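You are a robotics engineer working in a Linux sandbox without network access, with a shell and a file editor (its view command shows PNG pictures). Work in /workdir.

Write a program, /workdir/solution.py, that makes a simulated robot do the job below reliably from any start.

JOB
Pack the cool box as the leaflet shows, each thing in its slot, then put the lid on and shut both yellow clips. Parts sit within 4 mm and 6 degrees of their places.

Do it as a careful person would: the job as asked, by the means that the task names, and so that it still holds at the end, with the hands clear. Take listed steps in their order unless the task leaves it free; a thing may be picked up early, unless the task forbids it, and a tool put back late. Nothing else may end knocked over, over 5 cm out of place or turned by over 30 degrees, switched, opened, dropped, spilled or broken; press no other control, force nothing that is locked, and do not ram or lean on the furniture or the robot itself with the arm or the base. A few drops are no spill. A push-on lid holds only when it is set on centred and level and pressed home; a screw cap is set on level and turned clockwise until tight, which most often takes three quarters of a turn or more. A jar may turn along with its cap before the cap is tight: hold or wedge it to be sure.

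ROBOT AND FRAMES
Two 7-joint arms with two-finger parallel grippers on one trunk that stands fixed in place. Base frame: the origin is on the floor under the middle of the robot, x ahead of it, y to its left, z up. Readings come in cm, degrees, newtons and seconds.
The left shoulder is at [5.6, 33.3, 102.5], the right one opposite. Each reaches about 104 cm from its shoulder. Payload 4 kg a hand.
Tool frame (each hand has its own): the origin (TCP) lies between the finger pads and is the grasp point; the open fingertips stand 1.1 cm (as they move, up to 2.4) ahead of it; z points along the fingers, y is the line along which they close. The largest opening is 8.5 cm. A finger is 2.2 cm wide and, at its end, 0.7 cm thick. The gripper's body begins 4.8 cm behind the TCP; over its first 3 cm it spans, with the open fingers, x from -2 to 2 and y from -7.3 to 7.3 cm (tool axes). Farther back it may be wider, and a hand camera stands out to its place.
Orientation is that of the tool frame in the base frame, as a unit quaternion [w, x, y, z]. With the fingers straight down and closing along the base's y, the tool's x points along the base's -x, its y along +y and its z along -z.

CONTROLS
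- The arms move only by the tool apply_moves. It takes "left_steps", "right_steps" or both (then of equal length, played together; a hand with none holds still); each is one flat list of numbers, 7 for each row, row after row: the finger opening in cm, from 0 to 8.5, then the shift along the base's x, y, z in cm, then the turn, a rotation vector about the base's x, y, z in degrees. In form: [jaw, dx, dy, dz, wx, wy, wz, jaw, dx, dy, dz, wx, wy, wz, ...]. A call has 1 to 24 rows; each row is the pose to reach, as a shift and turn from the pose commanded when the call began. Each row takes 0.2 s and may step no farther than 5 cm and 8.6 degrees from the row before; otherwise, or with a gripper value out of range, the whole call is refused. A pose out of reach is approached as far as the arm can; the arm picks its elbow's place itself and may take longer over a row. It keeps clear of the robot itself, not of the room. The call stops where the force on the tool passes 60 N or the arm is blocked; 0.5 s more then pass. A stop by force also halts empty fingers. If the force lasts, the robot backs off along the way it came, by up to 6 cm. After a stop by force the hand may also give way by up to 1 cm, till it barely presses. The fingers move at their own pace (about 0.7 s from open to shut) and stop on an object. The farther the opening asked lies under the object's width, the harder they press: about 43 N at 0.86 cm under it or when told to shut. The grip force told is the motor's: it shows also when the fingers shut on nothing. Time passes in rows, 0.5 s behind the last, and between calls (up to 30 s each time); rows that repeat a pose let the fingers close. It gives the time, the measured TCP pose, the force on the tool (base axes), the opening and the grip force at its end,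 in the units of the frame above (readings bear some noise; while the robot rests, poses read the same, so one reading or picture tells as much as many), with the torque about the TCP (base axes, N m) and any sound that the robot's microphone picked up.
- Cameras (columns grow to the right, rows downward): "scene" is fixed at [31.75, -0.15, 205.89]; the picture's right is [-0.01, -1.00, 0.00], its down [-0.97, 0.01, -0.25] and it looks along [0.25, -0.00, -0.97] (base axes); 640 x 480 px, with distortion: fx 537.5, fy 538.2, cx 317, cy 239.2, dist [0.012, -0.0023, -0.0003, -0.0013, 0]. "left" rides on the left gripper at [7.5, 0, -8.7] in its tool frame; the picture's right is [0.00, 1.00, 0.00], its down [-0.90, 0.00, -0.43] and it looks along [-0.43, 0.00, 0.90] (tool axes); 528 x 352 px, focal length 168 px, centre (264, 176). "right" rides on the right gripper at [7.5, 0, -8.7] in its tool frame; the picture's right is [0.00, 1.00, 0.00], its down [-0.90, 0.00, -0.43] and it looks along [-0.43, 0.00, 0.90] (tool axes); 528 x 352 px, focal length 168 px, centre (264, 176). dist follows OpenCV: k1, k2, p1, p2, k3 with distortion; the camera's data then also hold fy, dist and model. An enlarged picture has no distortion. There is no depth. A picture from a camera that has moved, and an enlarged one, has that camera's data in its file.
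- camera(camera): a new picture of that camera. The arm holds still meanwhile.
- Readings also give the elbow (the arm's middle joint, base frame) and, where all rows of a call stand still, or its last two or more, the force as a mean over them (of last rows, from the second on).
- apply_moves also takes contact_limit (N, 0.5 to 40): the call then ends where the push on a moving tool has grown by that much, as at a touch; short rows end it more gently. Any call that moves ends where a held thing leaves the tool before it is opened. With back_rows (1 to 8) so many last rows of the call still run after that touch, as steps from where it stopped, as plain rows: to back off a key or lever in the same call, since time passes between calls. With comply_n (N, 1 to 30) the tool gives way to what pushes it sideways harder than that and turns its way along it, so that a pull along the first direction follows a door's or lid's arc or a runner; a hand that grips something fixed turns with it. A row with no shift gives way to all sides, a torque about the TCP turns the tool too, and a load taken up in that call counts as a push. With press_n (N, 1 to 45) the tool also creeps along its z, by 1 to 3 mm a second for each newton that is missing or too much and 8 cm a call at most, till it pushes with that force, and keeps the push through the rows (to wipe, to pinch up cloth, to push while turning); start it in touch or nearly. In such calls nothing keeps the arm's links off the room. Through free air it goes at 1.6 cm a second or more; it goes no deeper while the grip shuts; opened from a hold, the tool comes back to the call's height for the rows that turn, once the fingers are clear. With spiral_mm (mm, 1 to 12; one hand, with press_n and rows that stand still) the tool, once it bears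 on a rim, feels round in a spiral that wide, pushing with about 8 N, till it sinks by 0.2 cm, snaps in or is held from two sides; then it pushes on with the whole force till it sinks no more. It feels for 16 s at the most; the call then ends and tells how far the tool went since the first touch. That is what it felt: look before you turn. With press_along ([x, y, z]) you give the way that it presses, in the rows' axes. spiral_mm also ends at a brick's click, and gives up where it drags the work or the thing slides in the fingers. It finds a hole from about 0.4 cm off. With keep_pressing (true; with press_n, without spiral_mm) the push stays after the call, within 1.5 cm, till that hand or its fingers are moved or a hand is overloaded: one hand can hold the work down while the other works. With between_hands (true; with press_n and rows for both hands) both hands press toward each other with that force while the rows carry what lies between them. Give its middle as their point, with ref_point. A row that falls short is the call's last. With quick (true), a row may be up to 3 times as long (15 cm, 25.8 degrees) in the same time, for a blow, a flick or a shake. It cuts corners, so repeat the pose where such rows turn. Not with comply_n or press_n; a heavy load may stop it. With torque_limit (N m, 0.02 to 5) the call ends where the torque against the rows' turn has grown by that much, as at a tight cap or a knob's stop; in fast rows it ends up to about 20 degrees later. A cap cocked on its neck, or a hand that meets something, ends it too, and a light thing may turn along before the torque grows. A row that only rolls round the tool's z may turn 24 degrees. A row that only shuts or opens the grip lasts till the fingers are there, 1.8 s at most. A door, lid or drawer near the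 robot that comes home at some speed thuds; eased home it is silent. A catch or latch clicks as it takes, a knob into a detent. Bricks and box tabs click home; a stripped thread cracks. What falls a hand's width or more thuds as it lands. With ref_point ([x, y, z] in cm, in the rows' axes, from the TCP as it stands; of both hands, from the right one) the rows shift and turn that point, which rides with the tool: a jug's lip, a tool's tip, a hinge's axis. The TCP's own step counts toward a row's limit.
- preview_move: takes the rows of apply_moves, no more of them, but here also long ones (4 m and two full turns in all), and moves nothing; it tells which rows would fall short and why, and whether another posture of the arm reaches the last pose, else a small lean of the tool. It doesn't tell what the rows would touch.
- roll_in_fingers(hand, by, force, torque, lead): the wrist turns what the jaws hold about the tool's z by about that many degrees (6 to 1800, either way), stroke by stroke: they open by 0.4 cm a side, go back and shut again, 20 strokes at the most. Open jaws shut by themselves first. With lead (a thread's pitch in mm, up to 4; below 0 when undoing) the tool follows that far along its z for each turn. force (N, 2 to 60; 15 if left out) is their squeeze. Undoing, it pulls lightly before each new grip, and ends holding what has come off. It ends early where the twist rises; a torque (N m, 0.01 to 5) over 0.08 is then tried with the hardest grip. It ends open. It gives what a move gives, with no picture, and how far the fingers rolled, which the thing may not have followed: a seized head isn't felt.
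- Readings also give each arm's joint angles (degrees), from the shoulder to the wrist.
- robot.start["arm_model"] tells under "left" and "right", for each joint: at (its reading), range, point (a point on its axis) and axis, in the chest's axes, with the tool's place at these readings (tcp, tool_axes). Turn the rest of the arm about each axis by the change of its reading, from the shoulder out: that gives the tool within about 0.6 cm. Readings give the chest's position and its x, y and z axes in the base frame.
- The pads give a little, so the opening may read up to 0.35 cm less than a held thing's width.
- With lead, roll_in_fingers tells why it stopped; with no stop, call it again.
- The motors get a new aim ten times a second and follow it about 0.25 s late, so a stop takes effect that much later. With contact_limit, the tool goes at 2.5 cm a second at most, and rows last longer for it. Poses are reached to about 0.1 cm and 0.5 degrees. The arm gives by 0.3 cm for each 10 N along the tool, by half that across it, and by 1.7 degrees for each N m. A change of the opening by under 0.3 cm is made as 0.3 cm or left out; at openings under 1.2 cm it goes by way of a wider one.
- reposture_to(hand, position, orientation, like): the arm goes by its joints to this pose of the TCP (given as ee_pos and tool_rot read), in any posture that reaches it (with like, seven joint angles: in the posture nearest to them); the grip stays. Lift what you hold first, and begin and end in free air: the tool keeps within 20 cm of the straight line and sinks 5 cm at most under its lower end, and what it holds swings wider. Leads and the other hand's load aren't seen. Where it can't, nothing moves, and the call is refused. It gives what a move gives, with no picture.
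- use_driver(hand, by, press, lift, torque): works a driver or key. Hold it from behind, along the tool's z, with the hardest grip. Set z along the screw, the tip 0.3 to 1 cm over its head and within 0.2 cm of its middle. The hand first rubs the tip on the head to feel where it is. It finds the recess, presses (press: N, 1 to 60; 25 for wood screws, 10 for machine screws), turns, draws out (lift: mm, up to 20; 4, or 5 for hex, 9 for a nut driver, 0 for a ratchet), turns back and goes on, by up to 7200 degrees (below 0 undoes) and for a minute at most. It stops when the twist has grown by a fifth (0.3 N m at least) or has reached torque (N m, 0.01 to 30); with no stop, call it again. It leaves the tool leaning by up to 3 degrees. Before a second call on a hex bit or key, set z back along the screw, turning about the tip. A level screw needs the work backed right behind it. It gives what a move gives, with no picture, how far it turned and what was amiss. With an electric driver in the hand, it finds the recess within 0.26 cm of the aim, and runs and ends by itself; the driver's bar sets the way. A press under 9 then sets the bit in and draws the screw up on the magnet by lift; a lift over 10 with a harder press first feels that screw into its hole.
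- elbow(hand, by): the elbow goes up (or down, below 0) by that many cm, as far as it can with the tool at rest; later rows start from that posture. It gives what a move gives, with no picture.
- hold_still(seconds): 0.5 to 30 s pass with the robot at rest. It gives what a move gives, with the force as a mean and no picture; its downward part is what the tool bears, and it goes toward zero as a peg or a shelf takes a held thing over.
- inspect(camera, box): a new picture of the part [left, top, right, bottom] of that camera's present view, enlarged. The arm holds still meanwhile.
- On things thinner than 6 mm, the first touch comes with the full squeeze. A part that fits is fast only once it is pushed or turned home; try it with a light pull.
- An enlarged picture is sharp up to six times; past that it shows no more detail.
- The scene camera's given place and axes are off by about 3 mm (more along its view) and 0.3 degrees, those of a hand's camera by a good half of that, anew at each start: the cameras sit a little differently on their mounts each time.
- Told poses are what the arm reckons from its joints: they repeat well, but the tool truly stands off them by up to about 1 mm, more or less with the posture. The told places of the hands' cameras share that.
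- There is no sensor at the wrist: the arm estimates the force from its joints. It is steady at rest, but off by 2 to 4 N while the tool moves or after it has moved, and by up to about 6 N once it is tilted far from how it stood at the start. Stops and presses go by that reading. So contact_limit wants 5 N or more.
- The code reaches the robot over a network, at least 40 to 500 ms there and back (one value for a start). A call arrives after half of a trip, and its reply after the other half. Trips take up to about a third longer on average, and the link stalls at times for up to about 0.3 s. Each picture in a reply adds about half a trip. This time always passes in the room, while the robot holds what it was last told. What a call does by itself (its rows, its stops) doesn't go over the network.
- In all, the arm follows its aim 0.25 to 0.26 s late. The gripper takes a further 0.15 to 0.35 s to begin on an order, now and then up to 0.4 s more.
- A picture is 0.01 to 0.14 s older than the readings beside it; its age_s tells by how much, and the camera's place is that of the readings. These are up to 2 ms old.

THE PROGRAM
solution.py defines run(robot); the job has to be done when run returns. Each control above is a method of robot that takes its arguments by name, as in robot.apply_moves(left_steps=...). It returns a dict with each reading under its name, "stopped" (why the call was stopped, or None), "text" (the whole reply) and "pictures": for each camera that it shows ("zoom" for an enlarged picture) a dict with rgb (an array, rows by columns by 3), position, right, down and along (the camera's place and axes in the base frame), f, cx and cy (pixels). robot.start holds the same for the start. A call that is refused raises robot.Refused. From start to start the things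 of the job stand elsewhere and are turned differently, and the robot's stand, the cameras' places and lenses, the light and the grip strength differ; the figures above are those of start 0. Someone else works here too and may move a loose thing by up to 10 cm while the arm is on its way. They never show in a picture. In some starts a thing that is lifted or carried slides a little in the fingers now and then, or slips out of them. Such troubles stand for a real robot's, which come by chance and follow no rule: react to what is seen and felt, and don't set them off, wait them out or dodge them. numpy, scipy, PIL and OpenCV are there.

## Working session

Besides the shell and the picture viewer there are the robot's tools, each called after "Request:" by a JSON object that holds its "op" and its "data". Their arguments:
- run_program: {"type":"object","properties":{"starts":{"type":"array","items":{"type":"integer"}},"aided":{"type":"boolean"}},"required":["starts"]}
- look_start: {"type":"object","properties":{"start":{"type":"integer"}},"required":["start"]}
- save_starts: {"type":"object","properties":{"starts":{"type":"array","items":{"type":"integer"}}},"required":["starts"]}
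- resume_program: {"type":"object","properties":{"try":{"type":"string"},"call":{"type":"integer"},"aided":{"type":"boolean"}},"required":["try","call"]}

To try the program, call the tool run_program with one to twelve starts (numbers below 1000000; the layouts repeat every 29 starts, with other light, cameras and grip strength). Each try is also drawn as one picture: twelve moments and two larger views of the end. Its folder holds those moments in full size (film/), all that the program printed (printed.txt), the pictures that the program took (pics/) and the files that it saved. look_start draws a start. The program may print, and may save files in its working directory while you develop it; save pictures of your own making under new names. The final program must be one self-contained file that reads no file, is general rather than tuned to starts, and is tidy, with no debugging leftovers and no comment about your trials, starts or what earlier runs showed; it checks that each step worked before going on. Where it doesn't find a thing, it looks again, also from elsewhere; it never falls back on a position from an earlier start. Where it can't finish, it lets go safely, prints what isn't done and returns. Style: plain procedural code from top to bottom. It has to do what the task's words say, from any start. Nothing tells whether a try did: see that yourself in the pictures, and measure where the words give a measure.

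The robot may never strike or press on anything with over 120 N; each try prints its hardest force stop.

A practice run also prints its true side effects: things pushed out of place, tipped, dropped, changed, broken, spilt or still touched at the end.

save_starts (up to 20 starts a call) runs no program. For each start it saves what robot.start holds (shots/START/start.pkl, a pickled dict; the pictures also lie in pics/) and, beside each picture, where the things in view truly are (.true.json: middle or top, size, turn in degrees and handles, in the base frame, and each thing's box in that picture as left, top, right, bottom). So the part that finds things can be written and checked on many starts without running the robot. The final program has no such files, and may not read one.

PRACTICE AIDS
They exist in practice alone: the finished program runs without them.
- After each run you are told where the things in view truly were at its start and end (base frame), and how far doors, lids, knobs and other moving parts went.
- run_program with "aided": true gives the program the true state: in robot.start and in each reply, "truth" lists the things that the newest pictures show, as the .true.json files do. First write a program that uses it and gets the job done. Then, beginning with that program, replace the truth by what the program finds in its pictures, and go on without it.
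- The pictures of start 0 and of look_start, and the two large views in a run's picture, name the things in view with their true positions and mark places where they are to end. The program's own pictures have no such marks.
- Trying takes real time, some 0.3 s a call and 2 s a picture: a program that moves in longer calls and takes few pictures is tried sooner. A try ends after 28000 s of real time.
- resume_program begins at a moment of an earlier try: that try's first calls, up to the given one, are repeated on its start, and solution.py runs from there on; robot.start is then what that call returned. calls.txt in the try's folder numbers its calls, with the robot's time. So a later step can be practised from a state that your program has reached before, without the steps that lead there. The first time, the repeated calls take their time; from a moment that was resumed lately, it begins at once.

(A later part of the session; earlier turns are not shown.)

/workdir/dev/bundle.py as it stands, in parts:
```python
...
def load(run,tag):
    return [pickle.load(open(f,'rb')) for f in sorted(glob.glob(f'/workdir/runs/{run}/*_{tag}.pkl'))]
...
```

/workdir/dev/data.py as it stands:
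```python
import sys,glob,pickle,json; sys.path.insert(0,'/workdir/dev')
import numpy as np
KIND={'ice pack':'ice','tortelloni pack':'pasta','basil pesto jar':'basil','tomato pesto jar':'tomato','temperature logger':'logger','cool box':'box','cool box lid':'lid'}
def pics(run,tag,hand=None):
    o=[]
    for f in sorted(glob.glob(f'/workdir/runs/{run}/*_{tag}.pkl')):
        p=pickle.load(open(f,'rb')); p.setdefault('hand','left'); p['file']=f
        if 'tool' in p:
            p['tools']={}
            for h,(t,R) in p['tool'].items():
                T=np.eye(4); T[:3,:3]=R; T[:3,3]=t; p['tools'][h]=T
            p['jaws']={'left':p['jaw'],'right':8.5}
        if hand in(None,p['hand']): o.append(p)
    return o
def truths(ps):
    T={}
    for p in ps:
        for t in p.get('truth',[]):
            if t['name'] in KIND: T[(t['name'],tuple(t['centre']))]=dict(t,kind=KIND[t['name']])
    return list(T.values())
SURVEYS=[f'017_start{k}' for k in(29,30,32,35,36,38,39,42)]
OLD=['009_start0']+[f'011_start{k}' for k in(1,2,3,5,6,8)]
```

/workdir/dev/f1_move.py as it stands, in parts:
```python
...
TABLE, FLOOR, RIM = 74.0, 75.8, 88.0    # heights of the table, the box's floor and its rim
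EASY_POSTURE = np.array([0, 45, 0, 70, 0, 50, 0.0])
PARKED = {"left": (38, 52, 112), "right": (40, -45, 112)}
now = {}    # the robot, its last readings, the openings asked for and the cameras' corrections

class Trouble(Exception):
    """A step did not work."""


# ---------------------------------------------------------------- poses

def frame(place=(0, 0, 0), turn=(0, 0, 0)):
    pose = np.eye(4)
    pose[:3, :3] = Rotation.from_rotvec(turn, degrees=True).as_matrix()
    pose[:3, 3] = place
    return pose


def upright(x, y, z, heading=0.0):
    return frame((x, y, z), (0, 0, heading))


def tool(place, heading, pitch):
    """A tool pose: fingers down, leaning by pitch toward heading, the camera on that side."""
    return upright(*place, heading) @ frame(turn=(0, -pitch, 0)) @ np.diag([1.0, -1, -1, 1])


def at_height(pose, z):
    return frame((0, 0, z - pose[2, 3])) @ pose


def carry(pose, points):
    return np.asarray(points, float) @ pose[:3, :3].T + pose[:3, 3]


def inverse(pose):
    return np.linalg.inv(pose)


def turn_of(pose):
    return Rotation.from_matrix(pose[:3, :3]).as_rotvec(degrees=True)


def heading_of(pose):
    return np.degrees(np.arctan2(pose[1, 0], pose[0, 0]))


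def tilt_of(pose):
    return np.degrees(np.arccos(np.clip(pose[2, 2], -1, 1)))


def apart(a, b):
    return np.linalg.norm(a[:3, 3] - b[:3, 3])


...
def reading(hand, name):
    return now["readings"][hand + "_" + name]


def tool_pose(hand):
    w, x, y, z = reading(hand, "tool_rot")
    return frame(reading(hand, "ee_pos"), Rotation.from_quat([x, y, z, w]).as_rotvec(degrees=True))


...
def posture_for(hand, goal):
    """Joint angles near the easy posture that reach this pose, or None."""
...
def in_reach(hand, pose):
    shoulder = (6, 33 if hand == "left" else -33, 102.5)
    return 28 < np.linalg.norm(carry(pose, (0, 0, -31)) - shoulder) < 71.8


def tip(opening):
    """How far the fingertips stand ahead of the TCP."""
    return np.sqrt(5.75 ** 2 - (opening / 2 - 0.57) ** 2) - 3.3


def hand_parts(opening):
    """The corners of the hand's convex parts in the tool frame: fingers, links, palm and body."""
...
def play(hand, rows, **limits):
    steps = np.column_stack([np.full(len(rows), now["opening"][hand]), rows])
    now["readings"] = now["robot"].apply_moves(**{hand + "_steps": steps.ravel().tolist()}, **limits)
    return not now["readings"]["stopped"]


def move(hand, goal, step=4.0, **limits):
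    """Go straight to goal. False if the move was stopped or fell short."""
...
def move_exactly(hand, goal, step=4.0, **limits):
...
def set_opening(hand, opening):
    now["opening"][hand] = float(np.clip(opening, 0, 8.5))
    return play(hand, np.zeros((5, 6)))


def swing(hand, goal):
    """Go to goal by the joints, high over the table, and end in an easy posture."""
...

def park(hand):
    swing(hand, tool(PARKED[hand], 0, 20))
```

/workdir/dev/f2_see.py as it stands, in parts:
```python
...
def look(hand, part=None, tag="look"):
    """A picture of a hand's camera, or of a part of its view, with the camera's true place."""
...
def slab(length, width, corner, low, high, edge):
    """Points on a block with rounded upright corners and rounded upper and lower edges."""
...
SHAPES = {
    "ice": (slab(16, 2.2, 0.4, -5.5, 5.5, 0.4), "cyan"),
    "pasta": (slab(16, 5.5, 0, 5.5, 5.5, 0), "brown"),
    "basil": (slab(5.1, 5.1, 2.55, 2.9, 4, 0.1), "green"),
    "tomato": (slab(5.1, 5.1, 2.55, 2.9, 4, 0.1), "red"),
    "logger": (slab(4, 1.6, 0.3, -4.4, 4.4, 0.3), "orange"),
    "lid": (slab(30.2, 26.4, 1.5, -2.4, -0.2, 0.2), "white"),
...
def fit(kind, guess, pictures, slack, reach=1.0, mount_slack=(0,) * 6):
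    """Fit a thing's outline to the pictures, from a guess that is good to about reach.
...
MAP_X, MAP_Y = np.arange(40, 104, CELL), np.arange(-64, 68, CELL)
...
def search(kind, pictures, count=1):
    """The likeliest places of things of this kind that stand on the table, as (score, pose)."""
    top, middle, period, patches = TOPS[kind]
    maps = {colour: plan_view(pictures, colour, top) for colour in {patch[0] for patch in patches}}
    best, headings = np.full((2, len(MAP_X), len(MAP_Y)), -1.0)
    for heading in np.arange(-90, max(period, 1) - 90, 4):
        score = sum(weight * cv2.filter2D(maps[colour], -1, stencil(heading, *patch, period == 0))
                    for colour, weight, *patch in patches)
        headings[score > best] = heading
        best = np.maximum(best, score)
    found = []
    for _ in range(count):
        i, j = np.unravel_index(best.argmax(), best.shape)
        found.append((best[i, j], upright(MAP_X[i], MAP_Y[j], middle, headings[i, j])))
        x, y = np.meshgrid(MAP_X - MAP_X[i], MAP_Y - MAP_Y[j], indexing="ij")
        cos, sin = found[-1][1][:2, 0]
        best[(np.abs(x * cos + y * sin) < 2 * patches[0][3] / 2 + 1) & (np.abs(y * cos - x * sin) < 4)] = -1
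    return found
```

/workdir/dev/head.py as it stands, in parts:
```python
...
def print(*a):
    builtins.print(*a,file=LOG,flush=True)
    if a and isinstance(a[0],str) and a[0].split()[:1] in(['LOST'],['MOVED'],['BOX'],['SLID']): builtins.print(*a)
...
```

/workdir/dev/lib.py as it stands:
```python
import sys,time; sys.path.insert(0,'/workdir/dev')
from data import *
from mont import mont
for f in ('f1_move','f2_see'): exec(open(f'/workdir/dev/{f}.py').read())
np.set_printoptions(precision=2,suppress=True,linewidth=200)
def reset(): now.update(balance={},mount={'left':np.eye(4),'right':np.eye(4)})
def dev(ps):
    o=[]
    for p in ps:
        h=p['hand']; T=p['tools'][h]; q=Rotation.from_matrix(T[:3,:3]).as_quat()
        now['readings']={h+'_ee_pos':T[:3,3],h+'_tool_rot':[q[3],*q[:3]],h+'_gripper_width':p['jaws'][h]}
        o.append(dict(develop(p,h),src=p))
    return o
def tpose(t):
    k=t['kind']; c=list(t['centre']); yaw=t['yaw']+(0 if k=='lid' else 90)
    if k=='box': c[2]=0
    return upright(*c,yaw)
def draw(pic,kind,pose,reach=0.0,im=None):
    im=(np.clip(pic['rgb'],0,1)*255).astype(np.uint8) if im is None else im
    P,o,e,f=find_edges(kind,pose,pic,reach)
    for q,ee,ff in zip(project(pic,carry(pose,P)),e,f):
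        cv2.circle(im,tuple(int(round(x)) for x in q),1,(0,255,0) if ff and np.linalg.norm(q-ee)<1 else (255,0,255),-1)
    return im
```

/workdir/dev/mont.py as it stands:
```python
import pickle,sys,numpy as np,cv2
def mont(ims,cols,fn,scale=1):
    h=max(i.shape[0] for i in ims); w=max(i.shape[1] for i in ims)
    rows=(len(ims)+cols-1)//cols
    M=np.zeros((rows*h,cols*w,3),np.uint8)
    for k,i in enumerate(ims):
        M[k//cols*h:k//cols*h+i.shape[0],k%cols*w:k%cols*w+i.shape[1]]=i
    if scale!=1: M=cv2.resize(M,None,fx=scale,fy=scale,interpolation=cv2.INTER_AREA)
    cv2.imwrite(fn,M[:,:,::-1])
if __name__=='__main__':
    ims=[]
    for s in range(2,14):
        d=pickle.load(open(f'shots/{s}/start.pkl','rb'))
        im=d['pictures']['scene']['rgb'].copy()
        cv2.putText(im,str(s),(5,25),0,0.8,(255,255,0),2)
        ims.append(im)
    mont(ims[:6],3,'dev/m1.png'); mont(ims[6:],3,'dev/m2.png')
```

```bash
cd /workdir; sed -n '/^def run/,$p' runs/016_start8/solution.py; cat runs/016_start8/log.txt | cut -c1-220; sed -n '/^def run/,$p' runs/015_start8/solution.py; python -c "
import json,glob
print(open(glob.glob('shots/3/pics/*scene*.true.json')[0]).read()[:1500])"
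```

```text
def run(robot):
    init(robot)
    tr=snap(robot,'scene','scene')
    box=near(tr,'cool box',np.array([70,0]))
    psi=box['yaw']+90; Rb=rotv([0,0,psi]); B=lambda u,v,z: np.array(box['centre'][:2]+[0])+Rb@[u,v,z]
    h='right'; s=-1
    R=tool(psi-s*70,60); corner=R@[1.1,0,tip(0)]
    jump(robot,h,B(0,s*24,100)-corner,R); jaw(robot,h,0)
    go(robot,h,B(0,s*24,80.5)-corner); go(robot,h,B(0,s*18.6,80.5)-corner,R,contact_limit=8,step=1); say(h); snap(robot,h,'c')
    for th in [130,110,90,70,50,35,25,18,12,8,4,0,-4,-8]:
        a=np.radians(th); r=4.1
        go(robot,h,B(0,s*(15.6+r*np.sin(a)+.3*np.cos(a)),85.6+r*np.cos(a)-.3*np.sin(a))-corner,R,step=0.5)
        t=snap(robot,h,'c'); c=near(t,'cool box right clip',np.array([70,0])); b=near(t,'cool box',np.array([70,0]))
        print(th,c and c['now'],b['centre'],(Rb.T@(pose(h)[0]+corner-B(0,0,0))).round(2),(Rb.T@S['r'][h+'_wrist_force']).round(1),[l for l in S['r']['text'].split('\n') if 'ound' in l or 'lick' in l],S['r'].keys() if th==0 else '')
    go(robot,h,B(0,s*24,95)-corner,R); t=snap(robot,h,'c'); print(near(t,'cool box right clip',np.array([70,0])))
jump right [ 61.05715743 -30.52817545 100.25821109] [-67.  63. -80.  98.  10.  35.  66.] 0.0
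   68.5 [61.01, -30.52, 100.21] [-66.6, 63.3, -80.2, 98.7, 9.8, 34.3, 66.8] [0.7, 1.2, -0.9] 4.04 None []
   75.2 [62.05, -25.3, 80.86] [-56.8, 80.9, -65.4, 104.0, 19.2, 13.6, 74.2] [-0.3, 0.4, 1.0] 0.0 None []
130 104.8 [67.0, -4.7, 81.0] [ 3.000e-02 -1.853e+01  8.273e+01] [-0.2 -1.3  0.9] [] 
110 95.5 [67.0, -4.7, 81.0] [ 7.000e-02 -1.937e+01  8.394e+01] [-0.2  1.1  0.5] [] 
90 81.8 [67.0, -4.7, 81.0] [ -0.09 -19.69  85.28] [0.  0.5 0.6] [] 
70 66.2 [67.0, -4.7, 81.0] [ 7.000e-02 -1.955e+01  8.671e+01] [-0.5 -0.5  0.4] [] 
50 48.2 [67.0, -4.7, 81.0] [ 1.000e-02 -1.893e+01  8.798e+01] [ 0.4 -0.3 -0.3] [] 
35 32.7 [67.0, -4.7, 81.0] [ -0.09 -18.21  88.84] [-0.4  0.3  1.6] [] 
25 22.4 [67.0, -4.7, 81.0] [ 5.000e-02 -1.757e+01  8.918e+01] [-1.1 -0.9  0.5] [] 
18 16.2 [67.0, -4.7, 81.0] [-7.000e-02 -1.716e+01  8.936e+01] [-0.8  0.6  1.1] [] 
12 8.9 [67.0, -4.7, 81.0] [ 4.000e-02 -1.667e+01  8.959e+01] [ 0.6 -0.6  1.2] [] 
8 7.4 [67.0, -4.7, 81.0] [ 4.000e-02 -1.657e+01  8.957e+01] [-0.3  0.8  0.9] [] 
4 -0.0 [67.0, -4.7, 81.0] [ -0.09 -16.15  89.71] [-0.1 -0.4  0.6] ['heard: click'] 
0 -0.0 [67.0, -4.7, 81.0] [ 7.000e-02 -1.600e+01  8.969e+01] [ 0.5 -2.7  1.5] [] dict_keys(['stopped', 'text', 'clock', 'left_ee_pos', 'left_tool_rot', 'left_wrist_force', 'left_wrist_torque', 'left_gripper_width', 'left
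-4 -0.0 [67.0, -4.7, 81.0] [ 8.000e-02 -1.595e+01  8.969e+01] [-0.7 -7.4  0.8] [] 
-8 -0.0 [67.1, -4.4, 81.0] [  0.16 -15.68  89.67] [ -2.  -12.6   0.9] [] 
{'name': 'cool box right clip', 'centre': [64.1, -19.6, 88.3], 'handles': [[64.1, -19.8, 90.0]], 'moves': 'turns', 'axis': [0.98, -0.19, 0.0], 'pivot': [64.1, -19.8, 85.6], 'now': -0.0, 'shut_open': [0.0, 115.0]}
def run(robot):
    init(robot); h='right'; jump(robot,'right',[40,-45,112],tool(0,20))
    jump(robot,'left',[45,45,110],tool(0,20))
    tr=snap(robot,'scene','scene')
    box=near(tr,'cool box',np.array([70,0])); lid=near(tr,'cool box lid',np.array([70,0])); print(box,lid)
    psi=box['yaw']+90; Rb=rotv([0,0,psi]); B=lambda u,v,z: np.array(box['centre'][:2]+[0])+Rb@[u,v,z]
    hd=lid['yaw']; R=tool(hd,30); f=rotv([0,0,hd])[:,0]
    c=np.array(lid['centre']); off=(3.2-1.8)*Z+0.65*f-tip(1.8)*R[:,2]; g=c+off
    jump(robot,h,g+22*Z,R); snap(robot,h,'lidhigh')
    fine(robot,h,g+8*Z,R,jaw=4.5); snap(robot,h,'lidhover')
    fine(robot,h,g,R,contact_limit=8,step=0.5); say(h)
    jaw(robot,h,0.6); say(h); print(S['r']['right_grip_force'])
    def inhand(tag):
        o=near(snap(robot,h,tag),'cool box lid',c); p,Rt=pose(h)
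        print('   INHAND',tag,(Rt.T@(np.array(o['centre'])-p)).round(2),o['yaw'],o['tilt'],o['foot_top_z'],S['r']['right_gripper_width'],S['r']['right_wrist_force'],S['r']['right_wrist_torque'])
    inhand('grip')
    go(robot,h,g+2*Z,R,step=1); inhand('up')
    a=g+Rb@[0,-3,2]
    go(robot,h,a,R,step=1); go(robot,h,a+24*Z,R,step=2); inhand('lift'); say(h)
    jump(robot,'left',[56,5,99],tool(-60,60)); go(robot,'left',[50,-8,94],tool(-55,95)); snap(robot,'left','under',[176,20,352,137]); snap(robot,'left','under')
    go(robot,'left',[56,5,99],tool(-60,60)); jump(robot,'left',[45,45,110],tool(0,20))
    R2=tool(psi+90,30); off2=rotv([0,0,psi+90-hd])@off
    go(robot,h,B(0,0,96)+off2,R2,step=2,turn=5); inhand('over'); say(h)
    fine(robot,h,B(0,0,92.5)+off2,R2,step=1); inhand('low'); say(h)
    go(robot,h,B(0,0,88)+off2,R2,step=0.3,contact_limit=8); inhand('down'); say(h); print((pose(h)[0]-off2))
    go(robot,h,B(0,0,88)+off2,R2,step=0.3,contact_limit=25); inhand('press'); say(h); print((pose(h)[0]-off2))
    jaw(robot,h,4); go(robot,h,pose(h)[0]+12*Z,R2); inhand('free')
    snap(robot,'scene','end')
{"time_s": 0.0, "things": [{"name": "cool box", "centre": [68.3, -3.2, 81.0], "size": [32.2, 26.4, 14.0], "yaw": -75.0, "tilt": 0, "foot_top_z": [74.0, 88.0], "box": [225, 183, 364, 304]}, {"name": "ice pack", "centre": [75.4, 21.0, 79.5], "size": [2.2, 16.0, 11.0], "yaw": -90.0, "tilt": 0, "foot_top_z": [74.0, 85.0], "box": [194, 162, 230, 235]}, {"name": "ice pack", "centre": [76.6, 48.1, 79.5], "size": [2.2, 16.0, 11.0], "yaw": -124.0, "tilt": 0, "foot_top_z": [74.0, 85.0], "box": [79, 142, 144, 201]}, {"name": "ice pack", "centre": [62.3, 29.4, 79.5], "size": [2.2, 16.0, 11.0], "yaw": 7.0, "tilt": 0, "foot_top_z": [74.0, 85.0], "box": [124, 222, 199, 253]}, {"name": "tortelloni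 pack", "centre": [81.8, 27.1, 79.5], "size": [11.0, 16.0, 5.5], "yaw": -89.0, "tilt": 90, "foot_top_z": [74.0, 85.0], "box": [173, 134, 221, 209]}, {"name": "tortelloni pack", "centre": [75.2, 36.1, 79.5], "size": [11.0, 16.0, 5.5], "yaw": -81.0, "tilt": 90, "foot_top_z": [74.0, 85.0], "box": [133, 148, 178, 224]}, {"name": "basil pesto jar", "centre": [53.1, 21.2, 78.0], "size": [5.2, 5.2, 8.0], "yaw": -85.0, "tilt": 0, "foot_top_z": [74.0, 82.0], "box": [169, 267, 197, 296]}, {"name": "tomato pesto jar", "centre": [54.0, 29.6, 78.0], "size": [5.2, 5.2, 8.0], "yaw": -83.0, "tilt": 0, "foot_top_z": [74.0, 82.0], "box": [137, 255, 167, 285]}, {"name": "basil pesto jar", "centre": [57.2, 42.2, 78.0], "size": [5.2, 5.2, 8.0], "yaw": -94.0, "tilt": 0, "foot_top_z": [74.0, 82.0], "box": [98, 231, 125, 2
```

```bash
cd /workdir/dev; python - <<'E'
s=open('f2_see.py').read()
s=s.replace('slab(16, 2.2, 0.4, -5.5, 5.5, 0.4)','slab(16, 2.2, 0.45, -5.5, 5.5, 0.45)').replace('slab(5.1, 5.1, 2.55, 2.9, 4, 0.1)','slab(4.9, 4.9, 2.45, 2.9, 4, 0.1)').replace('slab(4, 1.6, 0.3, -4.4, 4.4, 0.3)','slab(4, 1.6, 0.45, -4.4, 4.4, 0.45)')
old=s[s.index('    found = []\n    for _ in range(count):'):]
new='''    cells = np.stack(np.meshgrid(MAP_X, MAP_Y, 0, indexing="ij"), -1)[:, :, 0]
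    if kind != "box":
        best[np.all(np.abs(carry(inverse(now["box"]), cells)) < (14, 16, 1), axis=2)] = -1
    found = []
    for _ in range(count):
        i, j = np.unravel_index(best.argmax(), best.shape)
        pose = upright(MAP_X[i], MAP_Y[j], middle, headings[i, j])
        found.append((best[i, j], pose))
        best[np.all(np.abs(carry(inverse(pose), cells)) < (patches[0][3] + 1, 4, 100), axis=2)] = -1
    return found


'''
s=s.replace(old,new)
open('f2_see.py','w').write(s)
s=open('f1_move.py').read()
s=s.replace('''class Trouble(Exception):
    """A step did not work."""
''','''class Trouble(Exception):
    """A step did not work."""


def need(condition, complaint):
    if not condition:
        raise Trouble(complaint)
''')
s=s.replace('''def park(hand):
    swing(hand, tool(PARKED[hand], 0, 20))
''','''def rise(hand, height=HIGH):
    pose = tool_pose(hand)
    return pose[2, 3] > height - 1 or move(hand, at_height(pose, height), 2.0)


def travel(hand, goal):
    """Go up, across and down to goal."""
    need(rise(hand) and swing(hand, at_height(goal, max(goal[2, 3], HIGH))) and move(hand, goal),
         f"the {hand} hand did not get to {goal[:3, 3].round()}")


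def park(hand):
    travel(hand, tool(PARKED[hand], 0, 20))
''').replace('''EASY_POSTURE =''','''HIGH = 102.0                            # from this height up a hand can swing over everything
EASY_POSTURE =''',1)
s=s.replace('''    return not now["readings"]["stopped"]


def move(''','''    trace(hand, rows, limits)  # DEV
    return not now["readings"]["stopped"]


def move(''')
open('f1_move.py','w').write(s)
E
cat > f3_task.py <<'E'
# ---------------------------------------------------------------- looking round

WIDE, NEAR = (66, 0, 462, 264), (132, 70, 396, 246)     # parts of a hand camera's view
ELSEWHERE = [(0, 0, 0), (-6, 7, 4), (5, -7, 2)]         # shifts of the places to look from
LEAST_SCORE = {"ice": 0.5, "pasta": 0.75, "basil": 0.5, "tomato": 0.5, "logger": 0.3, "lid": 0.8}


def camera_at(place, heading, pitch):
    return tool(place, heading, pitch) @ frame((-7.5, 0, 8.7))


def view(hand, pose, part=None, tag="view"):
    travel(hand, pose)
    return look(hand, part, tag)


def find_box(hand):
    for shift in ELSEWHERE:
        picture = view(hand, camera_at(np.add((65, -2, 121), shift), 0, 20), WIDE, "boxview")
        pose, support, _ = fit("box", search("box", [picture])[0][1], [picture], (2, 2, 0, 0, 0, 5), 1.5)
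        note("find", "box", pose, support)  # DEV
        if support > 0.65:
            now["box"] = pose
            return picture
    raise Trouble("the cool box is not to be seen")


def calibrate(hand):
    """Measure how the hand's camera sits on its mount, from views of the box from several sides."""
    side = 1 if hand == "left" else -1
    pictures = [find_box(hand)]
    for place, heading, pitch in [((0, 5 * side, 110), -90, 28), ((-4, 0, 110), 40, 32), ((-4, 0, 107), 0, 32)]:
        pictures.append(view(hand, now["box"] @ camera_at(place, heading * side, pitch), None, "cal"))
    pose, support, mount = fit("box", now["box"], pictures, (2, 2, 0, 0, 0, 5), 1.5, (0.2,) * 6)
    note("cal", "box", pose, support, mount[:3, 3] * 10, turn_of(mount))  # DEV
    need(support > 0.8, "the views of the cool box do not agree")
    now["box"], now["mount"][hand] = pose, now["mount"][hand] @ mount


def follow_box(pictures):
    """Measure the box's place anew. False if it is no longer about where it was."""
    pose, support, _ = fit("box", now["box"], pictures, (1, 1, 0, 0, 0, 3), 0.8)
    note("follow", "box", pose, support)  # DEV
    if support > 0.65:
        now["box"] = pose
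    return support > 0.65


def survey(hand, kinds, places):
    """The things of these kinds that stand on the table, as (kind, pose); the first kind has to be there."""
    for shift in ELSEWHERE:
        pictures = [view(hand, camera_at(np.add(place, shift), 0, 22), WIDE, "survey") for place in places]
        things = []
        for kind in dict.fromkeys(kinds):
            for score, pose in search(kind, pictures, kinds.count(kind)):
                pose, support, _ = fit(kind, pose, pictures, (1, 1, 0, 0, 0, 0 if kind in JARS else 5))
                note("survey", kind, pose, support, score)  # DEV
                if score > LEAST_SCORE[kind]:
                    things.append((kind, pose))
        if things and things[0][0] == kinds[0]:
            return things
    raise Trouble(f"no {NAMES[kinds[0]]} is seen standing on the table")


def look_closely(hand, kind, pose, reach, tag):
    slack = (reach, reach, 0, 0, 0, 0 if kind in JARS else 5 * reach)
    pose, support, _ = fit(kind, pose, [look(hand, WIDE if kind != "lid" else None, tag)], slack, reach)
    note(tag, kind, pose, support)  # DEV
    need(support > 0.4, f"the {NAMES[kind]} is not where it was seen")
    return pose


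# ---------------------------------------------------------------- gripping and carrying

NAMES = {"basil": "basil pesto jar", "tomato": "tomato pesto jar", "logger": "temperature logger",
         "ice": "ice pack", "pasta": "tortelloni pack", "lid": "lid"}
JARS = ("basil", "tomato")
# kind: length, width where it is gripped, height
SIZES = {"basil": (5.2, 5.2, 8), "tomato": (5.2, 5.2, 8), "logger": (4, 1.6, 8.8),
         "ice": (16, 2.2, 11), "pasta": (16, 5.5, 11), "lid": (30.2, 1.8, 6.4)}
# kind: the fingertips' place ahead of its middle and under its top, and the opening that holds it
GRIPS = {"basil": (0.35, 1.7, 4.0), "tomato": (0.35, 1.7, 4.0), "logger": (0.35, 1.3, 0.4),
         "ice": (0.7, 1.7, 1.0), "pasta": (0.8, 2.2, 4.9), "lid": (0.65, 1.8, 0.6)}
CARRY = RIM + 2.2       # the height of a carried thing's bottom


def grip_on(kind, pitch):
    """The tool's pose in the frame of the thing that it grips."""
    (_, width, height), (ahead, depth, _) = SIZES[kind], GRIPS[kind]
    return tool((ahead, 0, height / 2 - depth), 0, pitch) @ frame((0, 0, -tip(width)))


def blocks_of(things):
    """The things, the box and its open clips as upright blocks: pose, length, width, height of the top."""
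    return ([(pose, *SIZES[kind][:2], TABLE + SIZES[kind][2]) for kind, pose in things]
            + [(now["box"], 26.4, 32.2, RIM), (now["box"], 6, 41.5, RIM - 1)])


def clearance(points, blocks):
    return min(np.column_stack([np.abs(carry(inverse(pose), points)[:, :2]) - (length / 2, width / 2),
                                points[:, 2] - top]).max(1).min() for pose, length, width, top in blocks)


def choose_grip(kind, things, pitches):
    """The thing of this kind that the left hand gets at best, the other things, and the hand's pitch."""
    share = np.linspace(0, 1, 7)[:, None, None, None]
    hand = np.vstack([(share * part[:, None] + (1 - share) * part).reshape(-1, 3)
                      for part in hand_parts(SIZES[kind][1] + 1.3)])
    options = []
    for index, (other_kind, pose) in enumerate(things):
        others = things[:index] + things[index + 1:]
        headings = np.arange(-85, 66, 15) if kind in JARS else heading_of(pose) + np.array([0, 180])
        for heading in headings if other_kind == kind else []:
            thing = upright(*pose[:3, 3], heading)
            for pitch in [*pitches, 10, 25, 45, 60]:
                goal = thing @ grip_on(kind, pitch)
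                if in_reach("left", goal) and in_reach("left", at_height(goal, HIGH)):
                    room = clearance(carry(goal, hand), blocks_of(others))
                    worth = (min(2 * room, room, 1) - 1.2 * (pitch not in pitches) - 0.01 * abs(pitch - pitches[0])
                             - 0.002 * abs(heading_of(thing) + 25))
                    options.append((worth, thing, others, pitch, goal))
    for worth, thing, others, pitch, goal in sorted(options, key=lambda option: -option[0]):
        if worth > -1.8 and all(posture_for("left", pose) is not None for pose in (goal, at_height(goal, HIGH))):
            log("grip", kind, round(worth, 2), thing[:3, 3].round(1), round(heading_of(thing)), pitch)  # DEV
            return thing, others, pitch
    raise Trouble(f"the hand cannot get at the {NAMES[kind]}")


def free_place(kind, others):
    """A place on the table where a thing can be set down and gripped again."""
    length, width, height = SIZES[kind]
    foot = [(x, y, 0) for x in np.linspace(-length, length, 13) / 2 for y in np.linspace(-width, width, 5) / 2]
    places = [upright(x, y, TABLE + height / 2) for x in range(62, 80, 2) for y in range(20, 54, 2)]
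    return max(places, key=lambda place: min(clearance(carry(place, foot), blocks_of(others)), 4)
               - 0.02 * np.hypot(place[0, 3] - 66, place[1, 3] - 34))


def between_pads(shift):
    """What is left of a thing's shift once the pads have centred it and turned it parallel to them."""
    return frame(shift[:3, 3] * (1, 0, 1), turn_of(shift) * (0, 1, 0))


def holding(hand):
    return hand in now["held"] and reading(hand, "gripper_width") > now["opening"][hand] + 0.12


def held_pose(hand):
    return tool_pose(hand) @ now["held"][hand]["pose"]


def fit_held(hand, picture, guess):
    """Where the held thing shows in the tool frame. A soft pack is as wide as the fingers leave it."""
    kind = now["held"][hand]["kind"]
    squeeze = np.diag([1, now["held"][hand]["width"] / 5.5 if kind == "pasta" else 1, 1, 1])
    slack = (0.4, 0.1, 0.5, 0, 1.0 if kind in JARS or kind == "logger" else 2.5, 0 if kind in JARS else 0.7)
    pose, support, _ = fit(kind, tool_pose(hand) @ guess @ squeeze, [picture], slack, 0.8)
    return inverse(tool_pose(hand)) @ pose @ inverse(squeeze), support


def pick(hand, kind, pose, pitch, home):
    """Grip the thing seen at pose. home is where to set it down if need be."""
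    grip, width = grip_on(kind, pitch), SIZES[kind][1]
    travel(hand, at_height(pose @ grip, 92))
    set_opening(hand, width + 1.3)
    pose = look_closely(hand, kind, pose, 1.2, "hover")
    need(move_exactly(hand, at_height(pose @ grip, 89)) and move_exactly(hand, pose @ grip, 0.5, contact_limit=7),
         f"the fingers were stopped on their way to the {NAMES[kind]}")
    pose = look_closely(hand, kind, pose, 0.4, "around")
    shift = grip @ inverse(tool_pose(hand)) @ pose
    need(np.linalg.norm(shift[:2, 3]) < 0.6, f"the {NAMES[kind]} is not between the fingers")
    set_opening(hand, GRIPS[kind][2])
    gripped = reading(hand, "gripper_width")
    need(GRIPS[kind][2] + 0.12 < gripped < width + 0.2, f"the fingers did not shut on the {NAMES[kind]}")
    held = now["held"][hand] = {"kind": kind, "home": home, "width": gripped,
                                "pose": inverse(grip) @ between_pads(shift)}
    held["first seen"], support = fit_held(hand, look(hand, None, "grip"), held["pose"])
    held["first pose"] = held["pose"]
    note("grip", kind, held_pose(hand), support, gripped, reading(hand, "grip_force"), v6(inverse(held["pose"]) @ held["first seen"]))  # DEV


def follow_held(hand, picture):
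    """Allow for any sliding of the held thing in the fingers."""
    held = now["held"][hand]
    need(holding(hand), f"the {NAMES[held['kind']]} slipped out of the fingers")
    seen, support = fit_held(hand, picture, held["first seen"] @ inverse(held["first pose"]) @ held["pose"])
    slide = between_pads(inverse(held["first seen"]) @ seen)
    if support > 0.35 and (np.linalg.norm(slide[:3, 3]) > 0.3 or tilt_of(slide) > 1.8):
        held["pose"] = held["first pose"] @ slide
    note("held", held["kind"], held_pose(hand), support, v6(slide), reading(hand, "gripper_width"))  # DEV


def bring(hand, pose, step=2.5, **limits):
    """Move the held thing to pose. False if it was stopped on the way."""
    arrived = move_exactly(hand, pose @ inverse(now["held"][hand]["pose"]), step, **limits)
    need(holding(hand), f"the {NAMES[now['held'][hand]['kind']]} slipped out of the fingers")
    return arrived


def carry_over(hand, pose):
    """Lift the held thing to the height of pose and take it across."""
    lifted = bring(hand, at_height(held_pose(hand), pose[2, 3]), 2.0)
    need(lifted, "the held thing could not be lifted")
    if not bring(hand, pose):
        rise(hand, HIGH + 6)
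        swing(hand, at_height(pose @ inverse(now["held"][hand]["pose"]), HIGH + 6))
        need(bring(hand, pose), "the held thing could not be carried across")


def release(hand):
    width = SIZES[now["held"].pop(hand)["kind"]][1]
    set_opening(hand, width + 0.4)
    rise(hand)


def let_go(hand):
    """Set down what the hand still holds, and go up."""
    if holding(hand):
        held = now["held"][hand]
        try:
            carry_over(hand, at_height(held["home"], CARRY + 2 + SIZES[held["kind"]][2] / 2))
            bring(hand, held["home"] @ frame((0, 0, 1.5)), contact_limit=8)
            bring(hand, held["home"] @ frame((0, 0, -0.7)), 0.3, contact_limit=6)
        except Trouble as trouble:
            print("While setting down:", trouble)
            if holding(hand):
                bring(hand, at_height(held_pose(hand), held["home"][2, 3] - 0.7), 0.5, contact_limit=6)
    if hand in now["held"]:
        release(hand)
    elif reading(hand, "gripper_width") > now["opening"][hand] + 0.12:
        set_opening(hand, reading(hand, "gripper_width") + 0.8)
    rise(hand)


# ---------------------------------------------------------------- packing

# In the leaflet's order: kind, place in the box, the hand's heading there, the pitches at which
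# the hand clears the walls, and the height over the floor at which the walls make it let go.
SLOTS = [("basil", 8.7, -9.2, -30, (50,), 0), ("tomato", 8.7, -2.2, -15, (45,), 0),
         ("basil", 8.7, 4.8, -15, (45,), 0), ("logger", 8.7, 10.5, 0, (30,), 1.8),
         ("ice", -3.55, -10.9, 0, (40,), 0.9), ("ice", -3.55, 0, 0, (35,), 0), ("ice", -3.55, 10.9, 0, (35,), 0.7),
         ("pasta", -3.55, -5.45, 0, (35,), 0), ("pasta", -3.55, 5.45, 0, (35,), 0)]
# Where a thing stops on a slot's edge, these shifts are tried in turn.
NUDGES = [(0, 0)] + [(-size * np.cos(angle), size * np.sin(angle))
                     for size, angles in [(0.14, (0, 180, 60, 300, 120, 240)),
                                          (0.28, (0, 180, 90, 270, 30, 330, 150, 210, 60, 300, 120, 240))]
                     for angle in np.radians(angles)]


def in_slot(slot, bottom, shift=(0, 0)):
    kind, x, y, heading = slot[:4]
    return now["box"] @ upright(x + shift[0], y + shift[1], bottom + SIZES[kind][2] / 2, heading)


def lower_into(slot):
    kind, x, _, _, _, drop = slot
    ready, off_wall = 81.2, (-0.6 * np.sign(x), 0)
    for _ in range(3):
        carry_over("left", in_slot(slot, CARRY, off_wall))
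        picture = look("left", None, "entry")
        follow_held("left", picture)
        if follow_box([picture]):
            break
        find_box("left")
    else:
        raise Trouble("the cool box is not where it was seen")
    need(bring("left", in_slot(slot, CARRY, off_wall))
         and bring("left", in_slot(slot, ready, off_wall), 0.5, contact_limit=8),
         f"the {NAMES[kind]} was stopped on its way into the box")
    for count, nudge in enumerate(NUDGES):
        if count % 7 == 0:
            pictures = [picture, look("left", None, "low")]
            follow_held("left", pictures[-1])
            need(follow_box(pictures[count > 0:]), "the cool box is not where it was seen")
        bring("left", in_slot(slot, ready, nudge))
        bring("left", in_slot(slot, FLOOR + drop - 0.2, nudge), 0.5, contact_limit=8)
        log("down", count, (inverse(in_slot(slot, FLOOR)) @ held_pose("left"))[:3, 3].round(2), reading("left", "wrist_force"), reading("left", "wrist_torque"))  # DEV
        if count > 0 and "truth" in now["robot"].start: look("left", None, "jam"); note("jam", kind, held_pose("left"), 0)  # DEV
        if held_pose("left")[2, 3] < in_slot(slot, FLOOR + drop + 0.7)[2, 3]:
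            if count: print("nudges", kind, count)  # DEV
            return
        bring("left", at_height(held_pose("left"), in_slot(slot, ready)[2, 3]))
    raise Trouble(f"the {NAMES[kind]} does not go into its slot")


def seated(slot):
    """Whether a picture from above shows the thing down in its slot."""
    picture = view("left", now["box"] @ camera_at((slot[1] - 3, 0.6 * slot[2], 112), 0, 32), None, "seated")
    if not follow_box([picture]):
        picture = find_box("left")
    goal = in_slot(slot, FLOOR)
    pose, support, _ = fit(slot[0], goal, [picture], (0.4, 0.4, 0.5, 0, 0, 0), 0.6)
    note("seated", slot[0], pose, support, v6(inverse(goal) @ pose)[:3])  # DEV
    return support > 0.3 and apart(pose, goal) < 1.0


def pack(index):
    slot = SLOTS[index]
    kind, pitches = slot[0], slot[4]
    if index > 0 and "left" in now["tried"] and seated(slot):
        return
    things = survey("left", [later[0] for later in SLOTS[index:]], [(66, 16, 122), (68, 46, 122), (66, 31, 122)])
    pose, others, pitch = choose_grip(kind, things, pitches)
    pick("left", kind, pose, pitch, free_place(kind, others))
    need(pitch in pitches, f"the {NAMES[kind]} has to be moved to a freer place first")
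    lower_into(slot)
    release("left")
    need(seated(slot), f"the {NAMES[kind]} is not seen in its slot")


# ---------------------------------------------------------------- the lid and the clips

LID_HEIGHT = 90.4       # of the middle of the seated lid


def on_box(height, shift=(0, 0)):
    return now["box"] @ upright(*shift, height, 90)


def check_lid(hand):
    """Measure the lid on the box from above; the box's place is taken from it."""
    picture = view(hand, now["box"] @ camera_at((-4, 0, 116), 0, 30), None, "lidon")
    pose, support, _ = fit("lid", on_box(LID_HEIGHT), [picture], (1, 1, 0.5, 2, 2, 3), 1.2)
    note("lidon", "lid", pose, support, v6(inverse(on_box(LID_HEIGHT)) @ pose))  # DEV
    need(support > 0.6 and tilt_of(pose) < 1.5 and abs(pose[2, 3] - LID_HEIGHT) < 0.5, "the lid is not seen seated")
    now["box"] = upright(*pose[:2, 3], 0, heading_of(pose) - 90)


def put_lid_on():
    find_box("right")
    pose = survey("right", ["lid"], [(66, -38, 122)])[0][1]
    pose = upright(*pose[:3, 3], (heading_of(pose) + 90) % 180 - 90)
    need(follow_box([view("right", now["box"] @ camera_at((0, -3, 110), 90, 30), None, "boxview")]),
         "the cool box is not where it was seen")
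    away = frame(now["box"][:3, :3] @ (0, -3, 0))
    pick("right", "lid", pose, 30, away @ pose)
    need(bring("right", frame((0, 0, 2)) @ held_pose("right"), 1.0) and bring("right", away @ held_pose("right"), 1.0),
         "the lid could not be lifted")
    carry_over("right", on_box(LID_HEIGHT + 6))
    follow_held("right", look("right", None, "lidover"))
    for nudge in NUDGES:
        bring("right", on_box(LID_HEIGHT + 2, nudge), 1.0)
        bring("right", on_box(LID_HEIGHT - 1, nudge), 0.3, contact_limit=8)
        log("lid down", held_pose("right")[2, 3], reading("right", "wrist_force"), reading("right", "wrist_torque"))  # DEV
        if held_pose("right")[2, 3] < LID_HEIGHT + 0.55:
            break
    else:
        raise Trouble("the lid does not go into the box")
    bring("right", frame((0, 0, -1.5)) @ held_pose("right"), 0.3, contact_limit=25)
    bring("right", frame((0, 0, 0.3)) @ held_pose("right"))
    release("right")
    check_lid("right")


def shut_clip(hand):
    """Swing the clip up with the shut fingers' upper corner and push it over the lid's edge."""
    side = 1 if hand == "left" else -1

    def corner_at(out, height):
        return now["box"] @ tool((0, side * out, height), -70 * side, 60) @ frame((-1.1, 0, -tip(0)))

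    check_lid(hand)
    travel(hand, corner_at(24, 100))
    set_opening(hand, 0)
    need(move(hand, corner_at(24, 90)) and move(hand, corner_at(24, 80.5), 0.5, contact_limit=8)
         and move_exactly(hand, corner_at(18.6, 80.5), 0.5, contact_limit=8), "the fingers did not get under the clip")
    angles = np.radians(np.linspace(130, 12, 16))
    arc = [corner_at(15.6 + 4.1 * np.sin(a) + 0.3 * np.cos(a), 85.6 + 4.1 * np.cos(a) - 0.3 * np.sin(a)) for a in angles]
    play(hand, [np.r_[pose[:3, 3] - tool_pose(hand)[:3, 3], 0, 0, 0] for pose in arc], contact_limit=12)
    clicked = "click" in now["readings"]["text"]
    if not now["readings"]["stopped"]:
        move(hand, corner_at(15.6, 89.7), 0.15, contact_limit=6)
        clicked = clicked or "click" in now["readings"]["text"]
    log("clip", hand, clicked, (inverse(now["box"]) @ tool_pose(hand) @ frame((1.1, 0, tip(0))))[:3, 3], reading(hand, "wrist_force"))  # DEV
    move(hand, frame(now["box"][:3, :3] @ (0, 5 * side, 0)) @ tool_pose(hand), 1.5)
    look(hand, None, "clip")  # DEV
    need(clicked, f"the {hand} clip did not click")
    check_lid(hand)


# ---------------------------------------------------------------- the job

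def attempt(hand, step, *arguments, tries=5):
    """Do a step; after a trouble let go and begin it again."""
    now["tried"] = set()
    for _ in range(tries):
        try:
            step(*arguments)
            return True
        except Trouble as trouble:
            print("Trouble:", trouble)
            log("TROUBLE", trouble); snap_scene()  # DEV
            now["tried"].add(hand)
            let_go(hand)
    return False


def run(robot):
    now.update(robot=robot, readings=robot.start, opening={"left": 8.5, "right": 8.5}, held={}, balance={},
               mount={"left": np.eye(4), "right": np.eye(4)})
    steps = [("clear the view", "right", park, "right"), ("measure the cool box", "left", calibrate, "left")]
    steps += [(f"pack a {NAMES[slot[0]]}", "left", pack, index) for index, slot in enumerate(SLOTS)]
    steps += [("make room", "left", park, "left"), ("measure the cool box", "right", calibrate, "right"),
              ("put the lid on", "right", put_lid_on),
              ("shut the right clip", "right", shut_clip, "right"), ("make room", "right", park, "right"),
              ("shut the left clip", "left", shut_clip, "left")]
    while steps and attempt(*steps[0][1:]):
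        log("DONE", steps[0][0])  # DEV
        steps.pop(0)
    for hand in PARKED:
        attempt(hand, park, hand, tries=2)
    print("Not done: " + ", ".join(step[0] for step in steps) if steps else "The cool box is packed and shut.")
E
cat > log.py <<'E'


# ---- development logging
import pickle, sys, os, time, traceback
np.set_printoptions(precision=2,suppress=True,linewidth=200)
_N=[0]; _T=[None]
_KIND={'ice pack':'ice','tortelloni pack':'pasta','basil pesto jar':'basil','tomato pesto jar':'tomato','temperature logger':'logger','cool box':'box','cool box lid':'lid'}
def v6(d): return np.r_[d[:3,3]*10,turn_of(d)].round(1)
def log(*a):
    with open('log.txt','a') as f: print(f"[{now['readings']['clock']:.0f}/{_N[0]}]",*a,file=f)
def trace(hand,rows,limits):
    r=now['readings']; t=[l for l in r['text'].split('\n') if 'reach' in l or 'heard' in l]
    if r['stopped'] or t: log('   move',hand,np.round(rows[-1],1),limits,(r['stopped'] or '')[:70],t,r[hand+'_ee_pos'],r[hand+'_joint angles'])
def keep(tag,pic,reply=None):
    _N[0]+=1; d={k:v for k,v in pic.items() if k in('position','right','down','along','f','cx','cy','rgb','hand','dist','fy')}
    d['tools']={h:tool_pose(h) for h in('left','right')}; d['jaws']={h:reading(h,'gripper_width') for h in('left','right')}
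    d['now']={k:now.get(k) for k in('mount','balance','box','held','opening')}
    if reply is not None and 'truth' in reply:
        d['truth']=reply['truth'] if isinstance(reply['truth'],list) else reply['truth']['things']
        _T[0]=d['truth']+[t for t in (_T[0] or []) if tag=='survey' and not any(t['name']==u['name'] and t['centre']==u['centre'] for u in d['truth'])]
    pickle.dump(d,open(f'{_N[0]:03d}_{tag}.pkl','wb'))
def snap_scene():
    r=now['robot'].camera(camera='scene'); keep('scene',r['pictures']['scene'],r)
def note(tag,kind,pose,support,*more):
    c=[t for t in (_T[0] or []) if _KIND.get(t['name'])==kind]; s=''
    if c:
        t=min(c,key=lambda t:np.linalg.norm(t['centre'][:2]-pose[:2,3])); p=np.array(t['centre'],float)
        if kind=='box': p[2]-=81
        e=upright(0,0,0,-heading_of(pose))[:3,:3]@(pose[:3,3]-p)*10
        s=f"err {e.round(1)} yaw {(heading_of(pose)-t['yaw']+45)%90-45:.1f} tilt {tilt_of(pose):.1f}/{t['tilt']}"
    log(' ',tag,kind,f'{support:.2f}',s or pose[:3,3].round(2),*[np.round(m,2) for m in more])
E
cat > build.sh <<'E'
#!/bin/bash
cd /workdir/dev; cat f1_move.py f2_see.py f3_task.py log.py > ../solution.py; python -m pyflakes ../solution.py 2>/dev/null; python -c "import ast;ast.parse(open('../solution.py').read())"
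E
chmod +x build.sh; ./build.sh
sed -i "s/for f in ('f1_move','f2_see')/for f in ('f1_move','f2_see','f3_task')/" lib.py
cat > t_plan.py <<'E'
from lib import *
log=lambda *a:None
d=pickle.load(open('/workdir/shots/3/start.pkl','rb'))
class R: start=d
now['robot']=R
share = np.linspace(0, 1, 9)[:, None, None, None]
def cloud(w): return np.vstack([(share * p[:, None] + (1 - share) * p).reshape(-1, 3) for p in hand_parts(w)])
now['box']=np.eye(4)
walls=[(upright(12.4*s,0,0),1.6,30.2,88) for s in(1,-1)]+[(upright(0,14.3*s,0),26.4,1.6,88) for s in(1,-1)]
placed=[]
for slot in SLOTS:
    k=slot[0]; o=''
    for p in range(15,61,5):
        g=in_slot(slot,FLOOR+slot[5])@grip_on(k,p); c=clearance(carry(g,cloud(SIZES[k][1]+.4)),walls+placed)
        ok=sum(in_reach('left',upright(x,y,0,a)@g) and in_reach('left',at_height(upright(x,y,0,a)@g,100)) for x in(65,71) for y in(-5,-1) for a in(-12,18))
        o+=f' {p}:{c:.1f}/{ok}'
    print(slot[:4],o); placed.append((in_slot(slot,FLOOR),*SIZES[k][:2],FLOOR+SIZES[k][2]))
E
python t_plan.py
```

```text
('basil', 8.7, -9.2, -30)  15:-0.7/0 20:-0.6/0 25:-0.5/1 30:-0.3/3 35:-0.1/5 40:0.1/8 45:0.2/8 50:0.3/8 55:0.4/8 60:0.4/8
('tomato', 8.7, -2.2, -15)  15:-0.4/0 20:-0.4/2 25:-0.4/4 30:-0.4/6 35:-0.4/8 40:-0.4/8 45:-0.4/8 50:-0.4/8 55:-0.4/8 60:-0.4/8
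('basil', 8.7, 4.8, -15)  15:0.1/2 20:0.1/4 25:0.1/6 30:0.1/8 35:0.1/8 40:0.1/8 45:0.1/8 50:-0.1/8 55:-0.3/8 60:-0.4/8
('logger', 8.7, 10.5, 0)  15:0.6/3 20:0.5/6 25:0.4/7 30:0.2/8 35:0.0/8 40:-0.2/8 45:-0.5/8 50:-0.7/8 55:-0.8/8 60:-0.8/8
('ice', -3.55, -10.9, 0)  15:0.0/2 20:0.0/3 25:0.0/4 30:0.0/5 35:0.0/5 40:0.0/6 45:0.0/7 50:-0.2/7 55:-0.5/8 60:-0.7/8
('ice', -3.55, 0, 0)  15:4.3/7 20:3.9/8 25:3.4/8 30:2.8/8 35:2.4/8 40:1.4/8 45:1.0/8 50:0.6/8 55:-0.2/8 60:-0.7/8
('ice', -3.55, 10.9, 0)  15:0.0/8 20:0.0/8 25:0.0/8 30:0.0/8 35:0.0/8 40:0.0/8 45:-0.2/8 50:-0.4/8 55:-0.7/8 60:-0.7/8
('pasta', -3.55, -5.45, 0)  15:0.1/4 20:0.1/5 25:0.1/6 30:0.1/7 35:0.1/8 40:0.1/8 45:-0.1/8 50:-0.4/8 55:-0.7/8 60:-1.0/8
('pasta', -3.55, 5.45, 0)  15:0.1/8 20:0.1/8 25:0.1/8 30:0.1/8 35:0.1/8 40:0.1/8 45:-0.1/8 50:-0.4/8 55:-0.7/8 60:-1.0/8
```

```bash
cd /workdir/dev; python - <<'E'
s=open('f3_task.py').read()
a=s.index('SLOTS = ['); b=s.index('# Where a thing stops')
s=s[:a]+'''SLOTS = [("basil", 8.7, -9.2, -30, (50, 55, 45), 0),
         ("tomato", 8.7, -2.2, -15, (45, 50, 40), 0),
         ("basil", 8.7, 4.8, -15, (45, 40, 50), 0),
         ("logger", 8.7, 10.5, 0, (30, 25, 35), 1.8),
         ("ice", -3.55, -10.9, 0, (40, 35, 45), 0.9),
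         ("ice", -3.55, 0, 0, (35, 40, 30, 45, 25), 0),
         ("ice", -3.55, 10.9, 0, (35, 30, 40, 25), 0.7),
         ("pasta", -3.55, -5.45, 0, (35, 40, 30), 0),
         ("pasta", -3.55, 5.45, 0, (35, 30, 40, 25), 0)]
'''+s[b:]
s=s.replace('''    kind, pitches = slot[0], slot[4]
''','''    kind = slot[0]
''').replace('''    pose, others, pitch = choose_grip''','''    pitches = [pitch for pitch in slot[4] if all(in_reach("left", in_slot(slot, bottom) @ grip_on(kind, pitch))
                                                 for bottom in (FLOOR, CARRY))] or [max(slot[4])]
    pose, others, pitch = choose_grip''')
open('f3_task.py','w').write(s)
E
./build.sh
```

```text
(no output)
```

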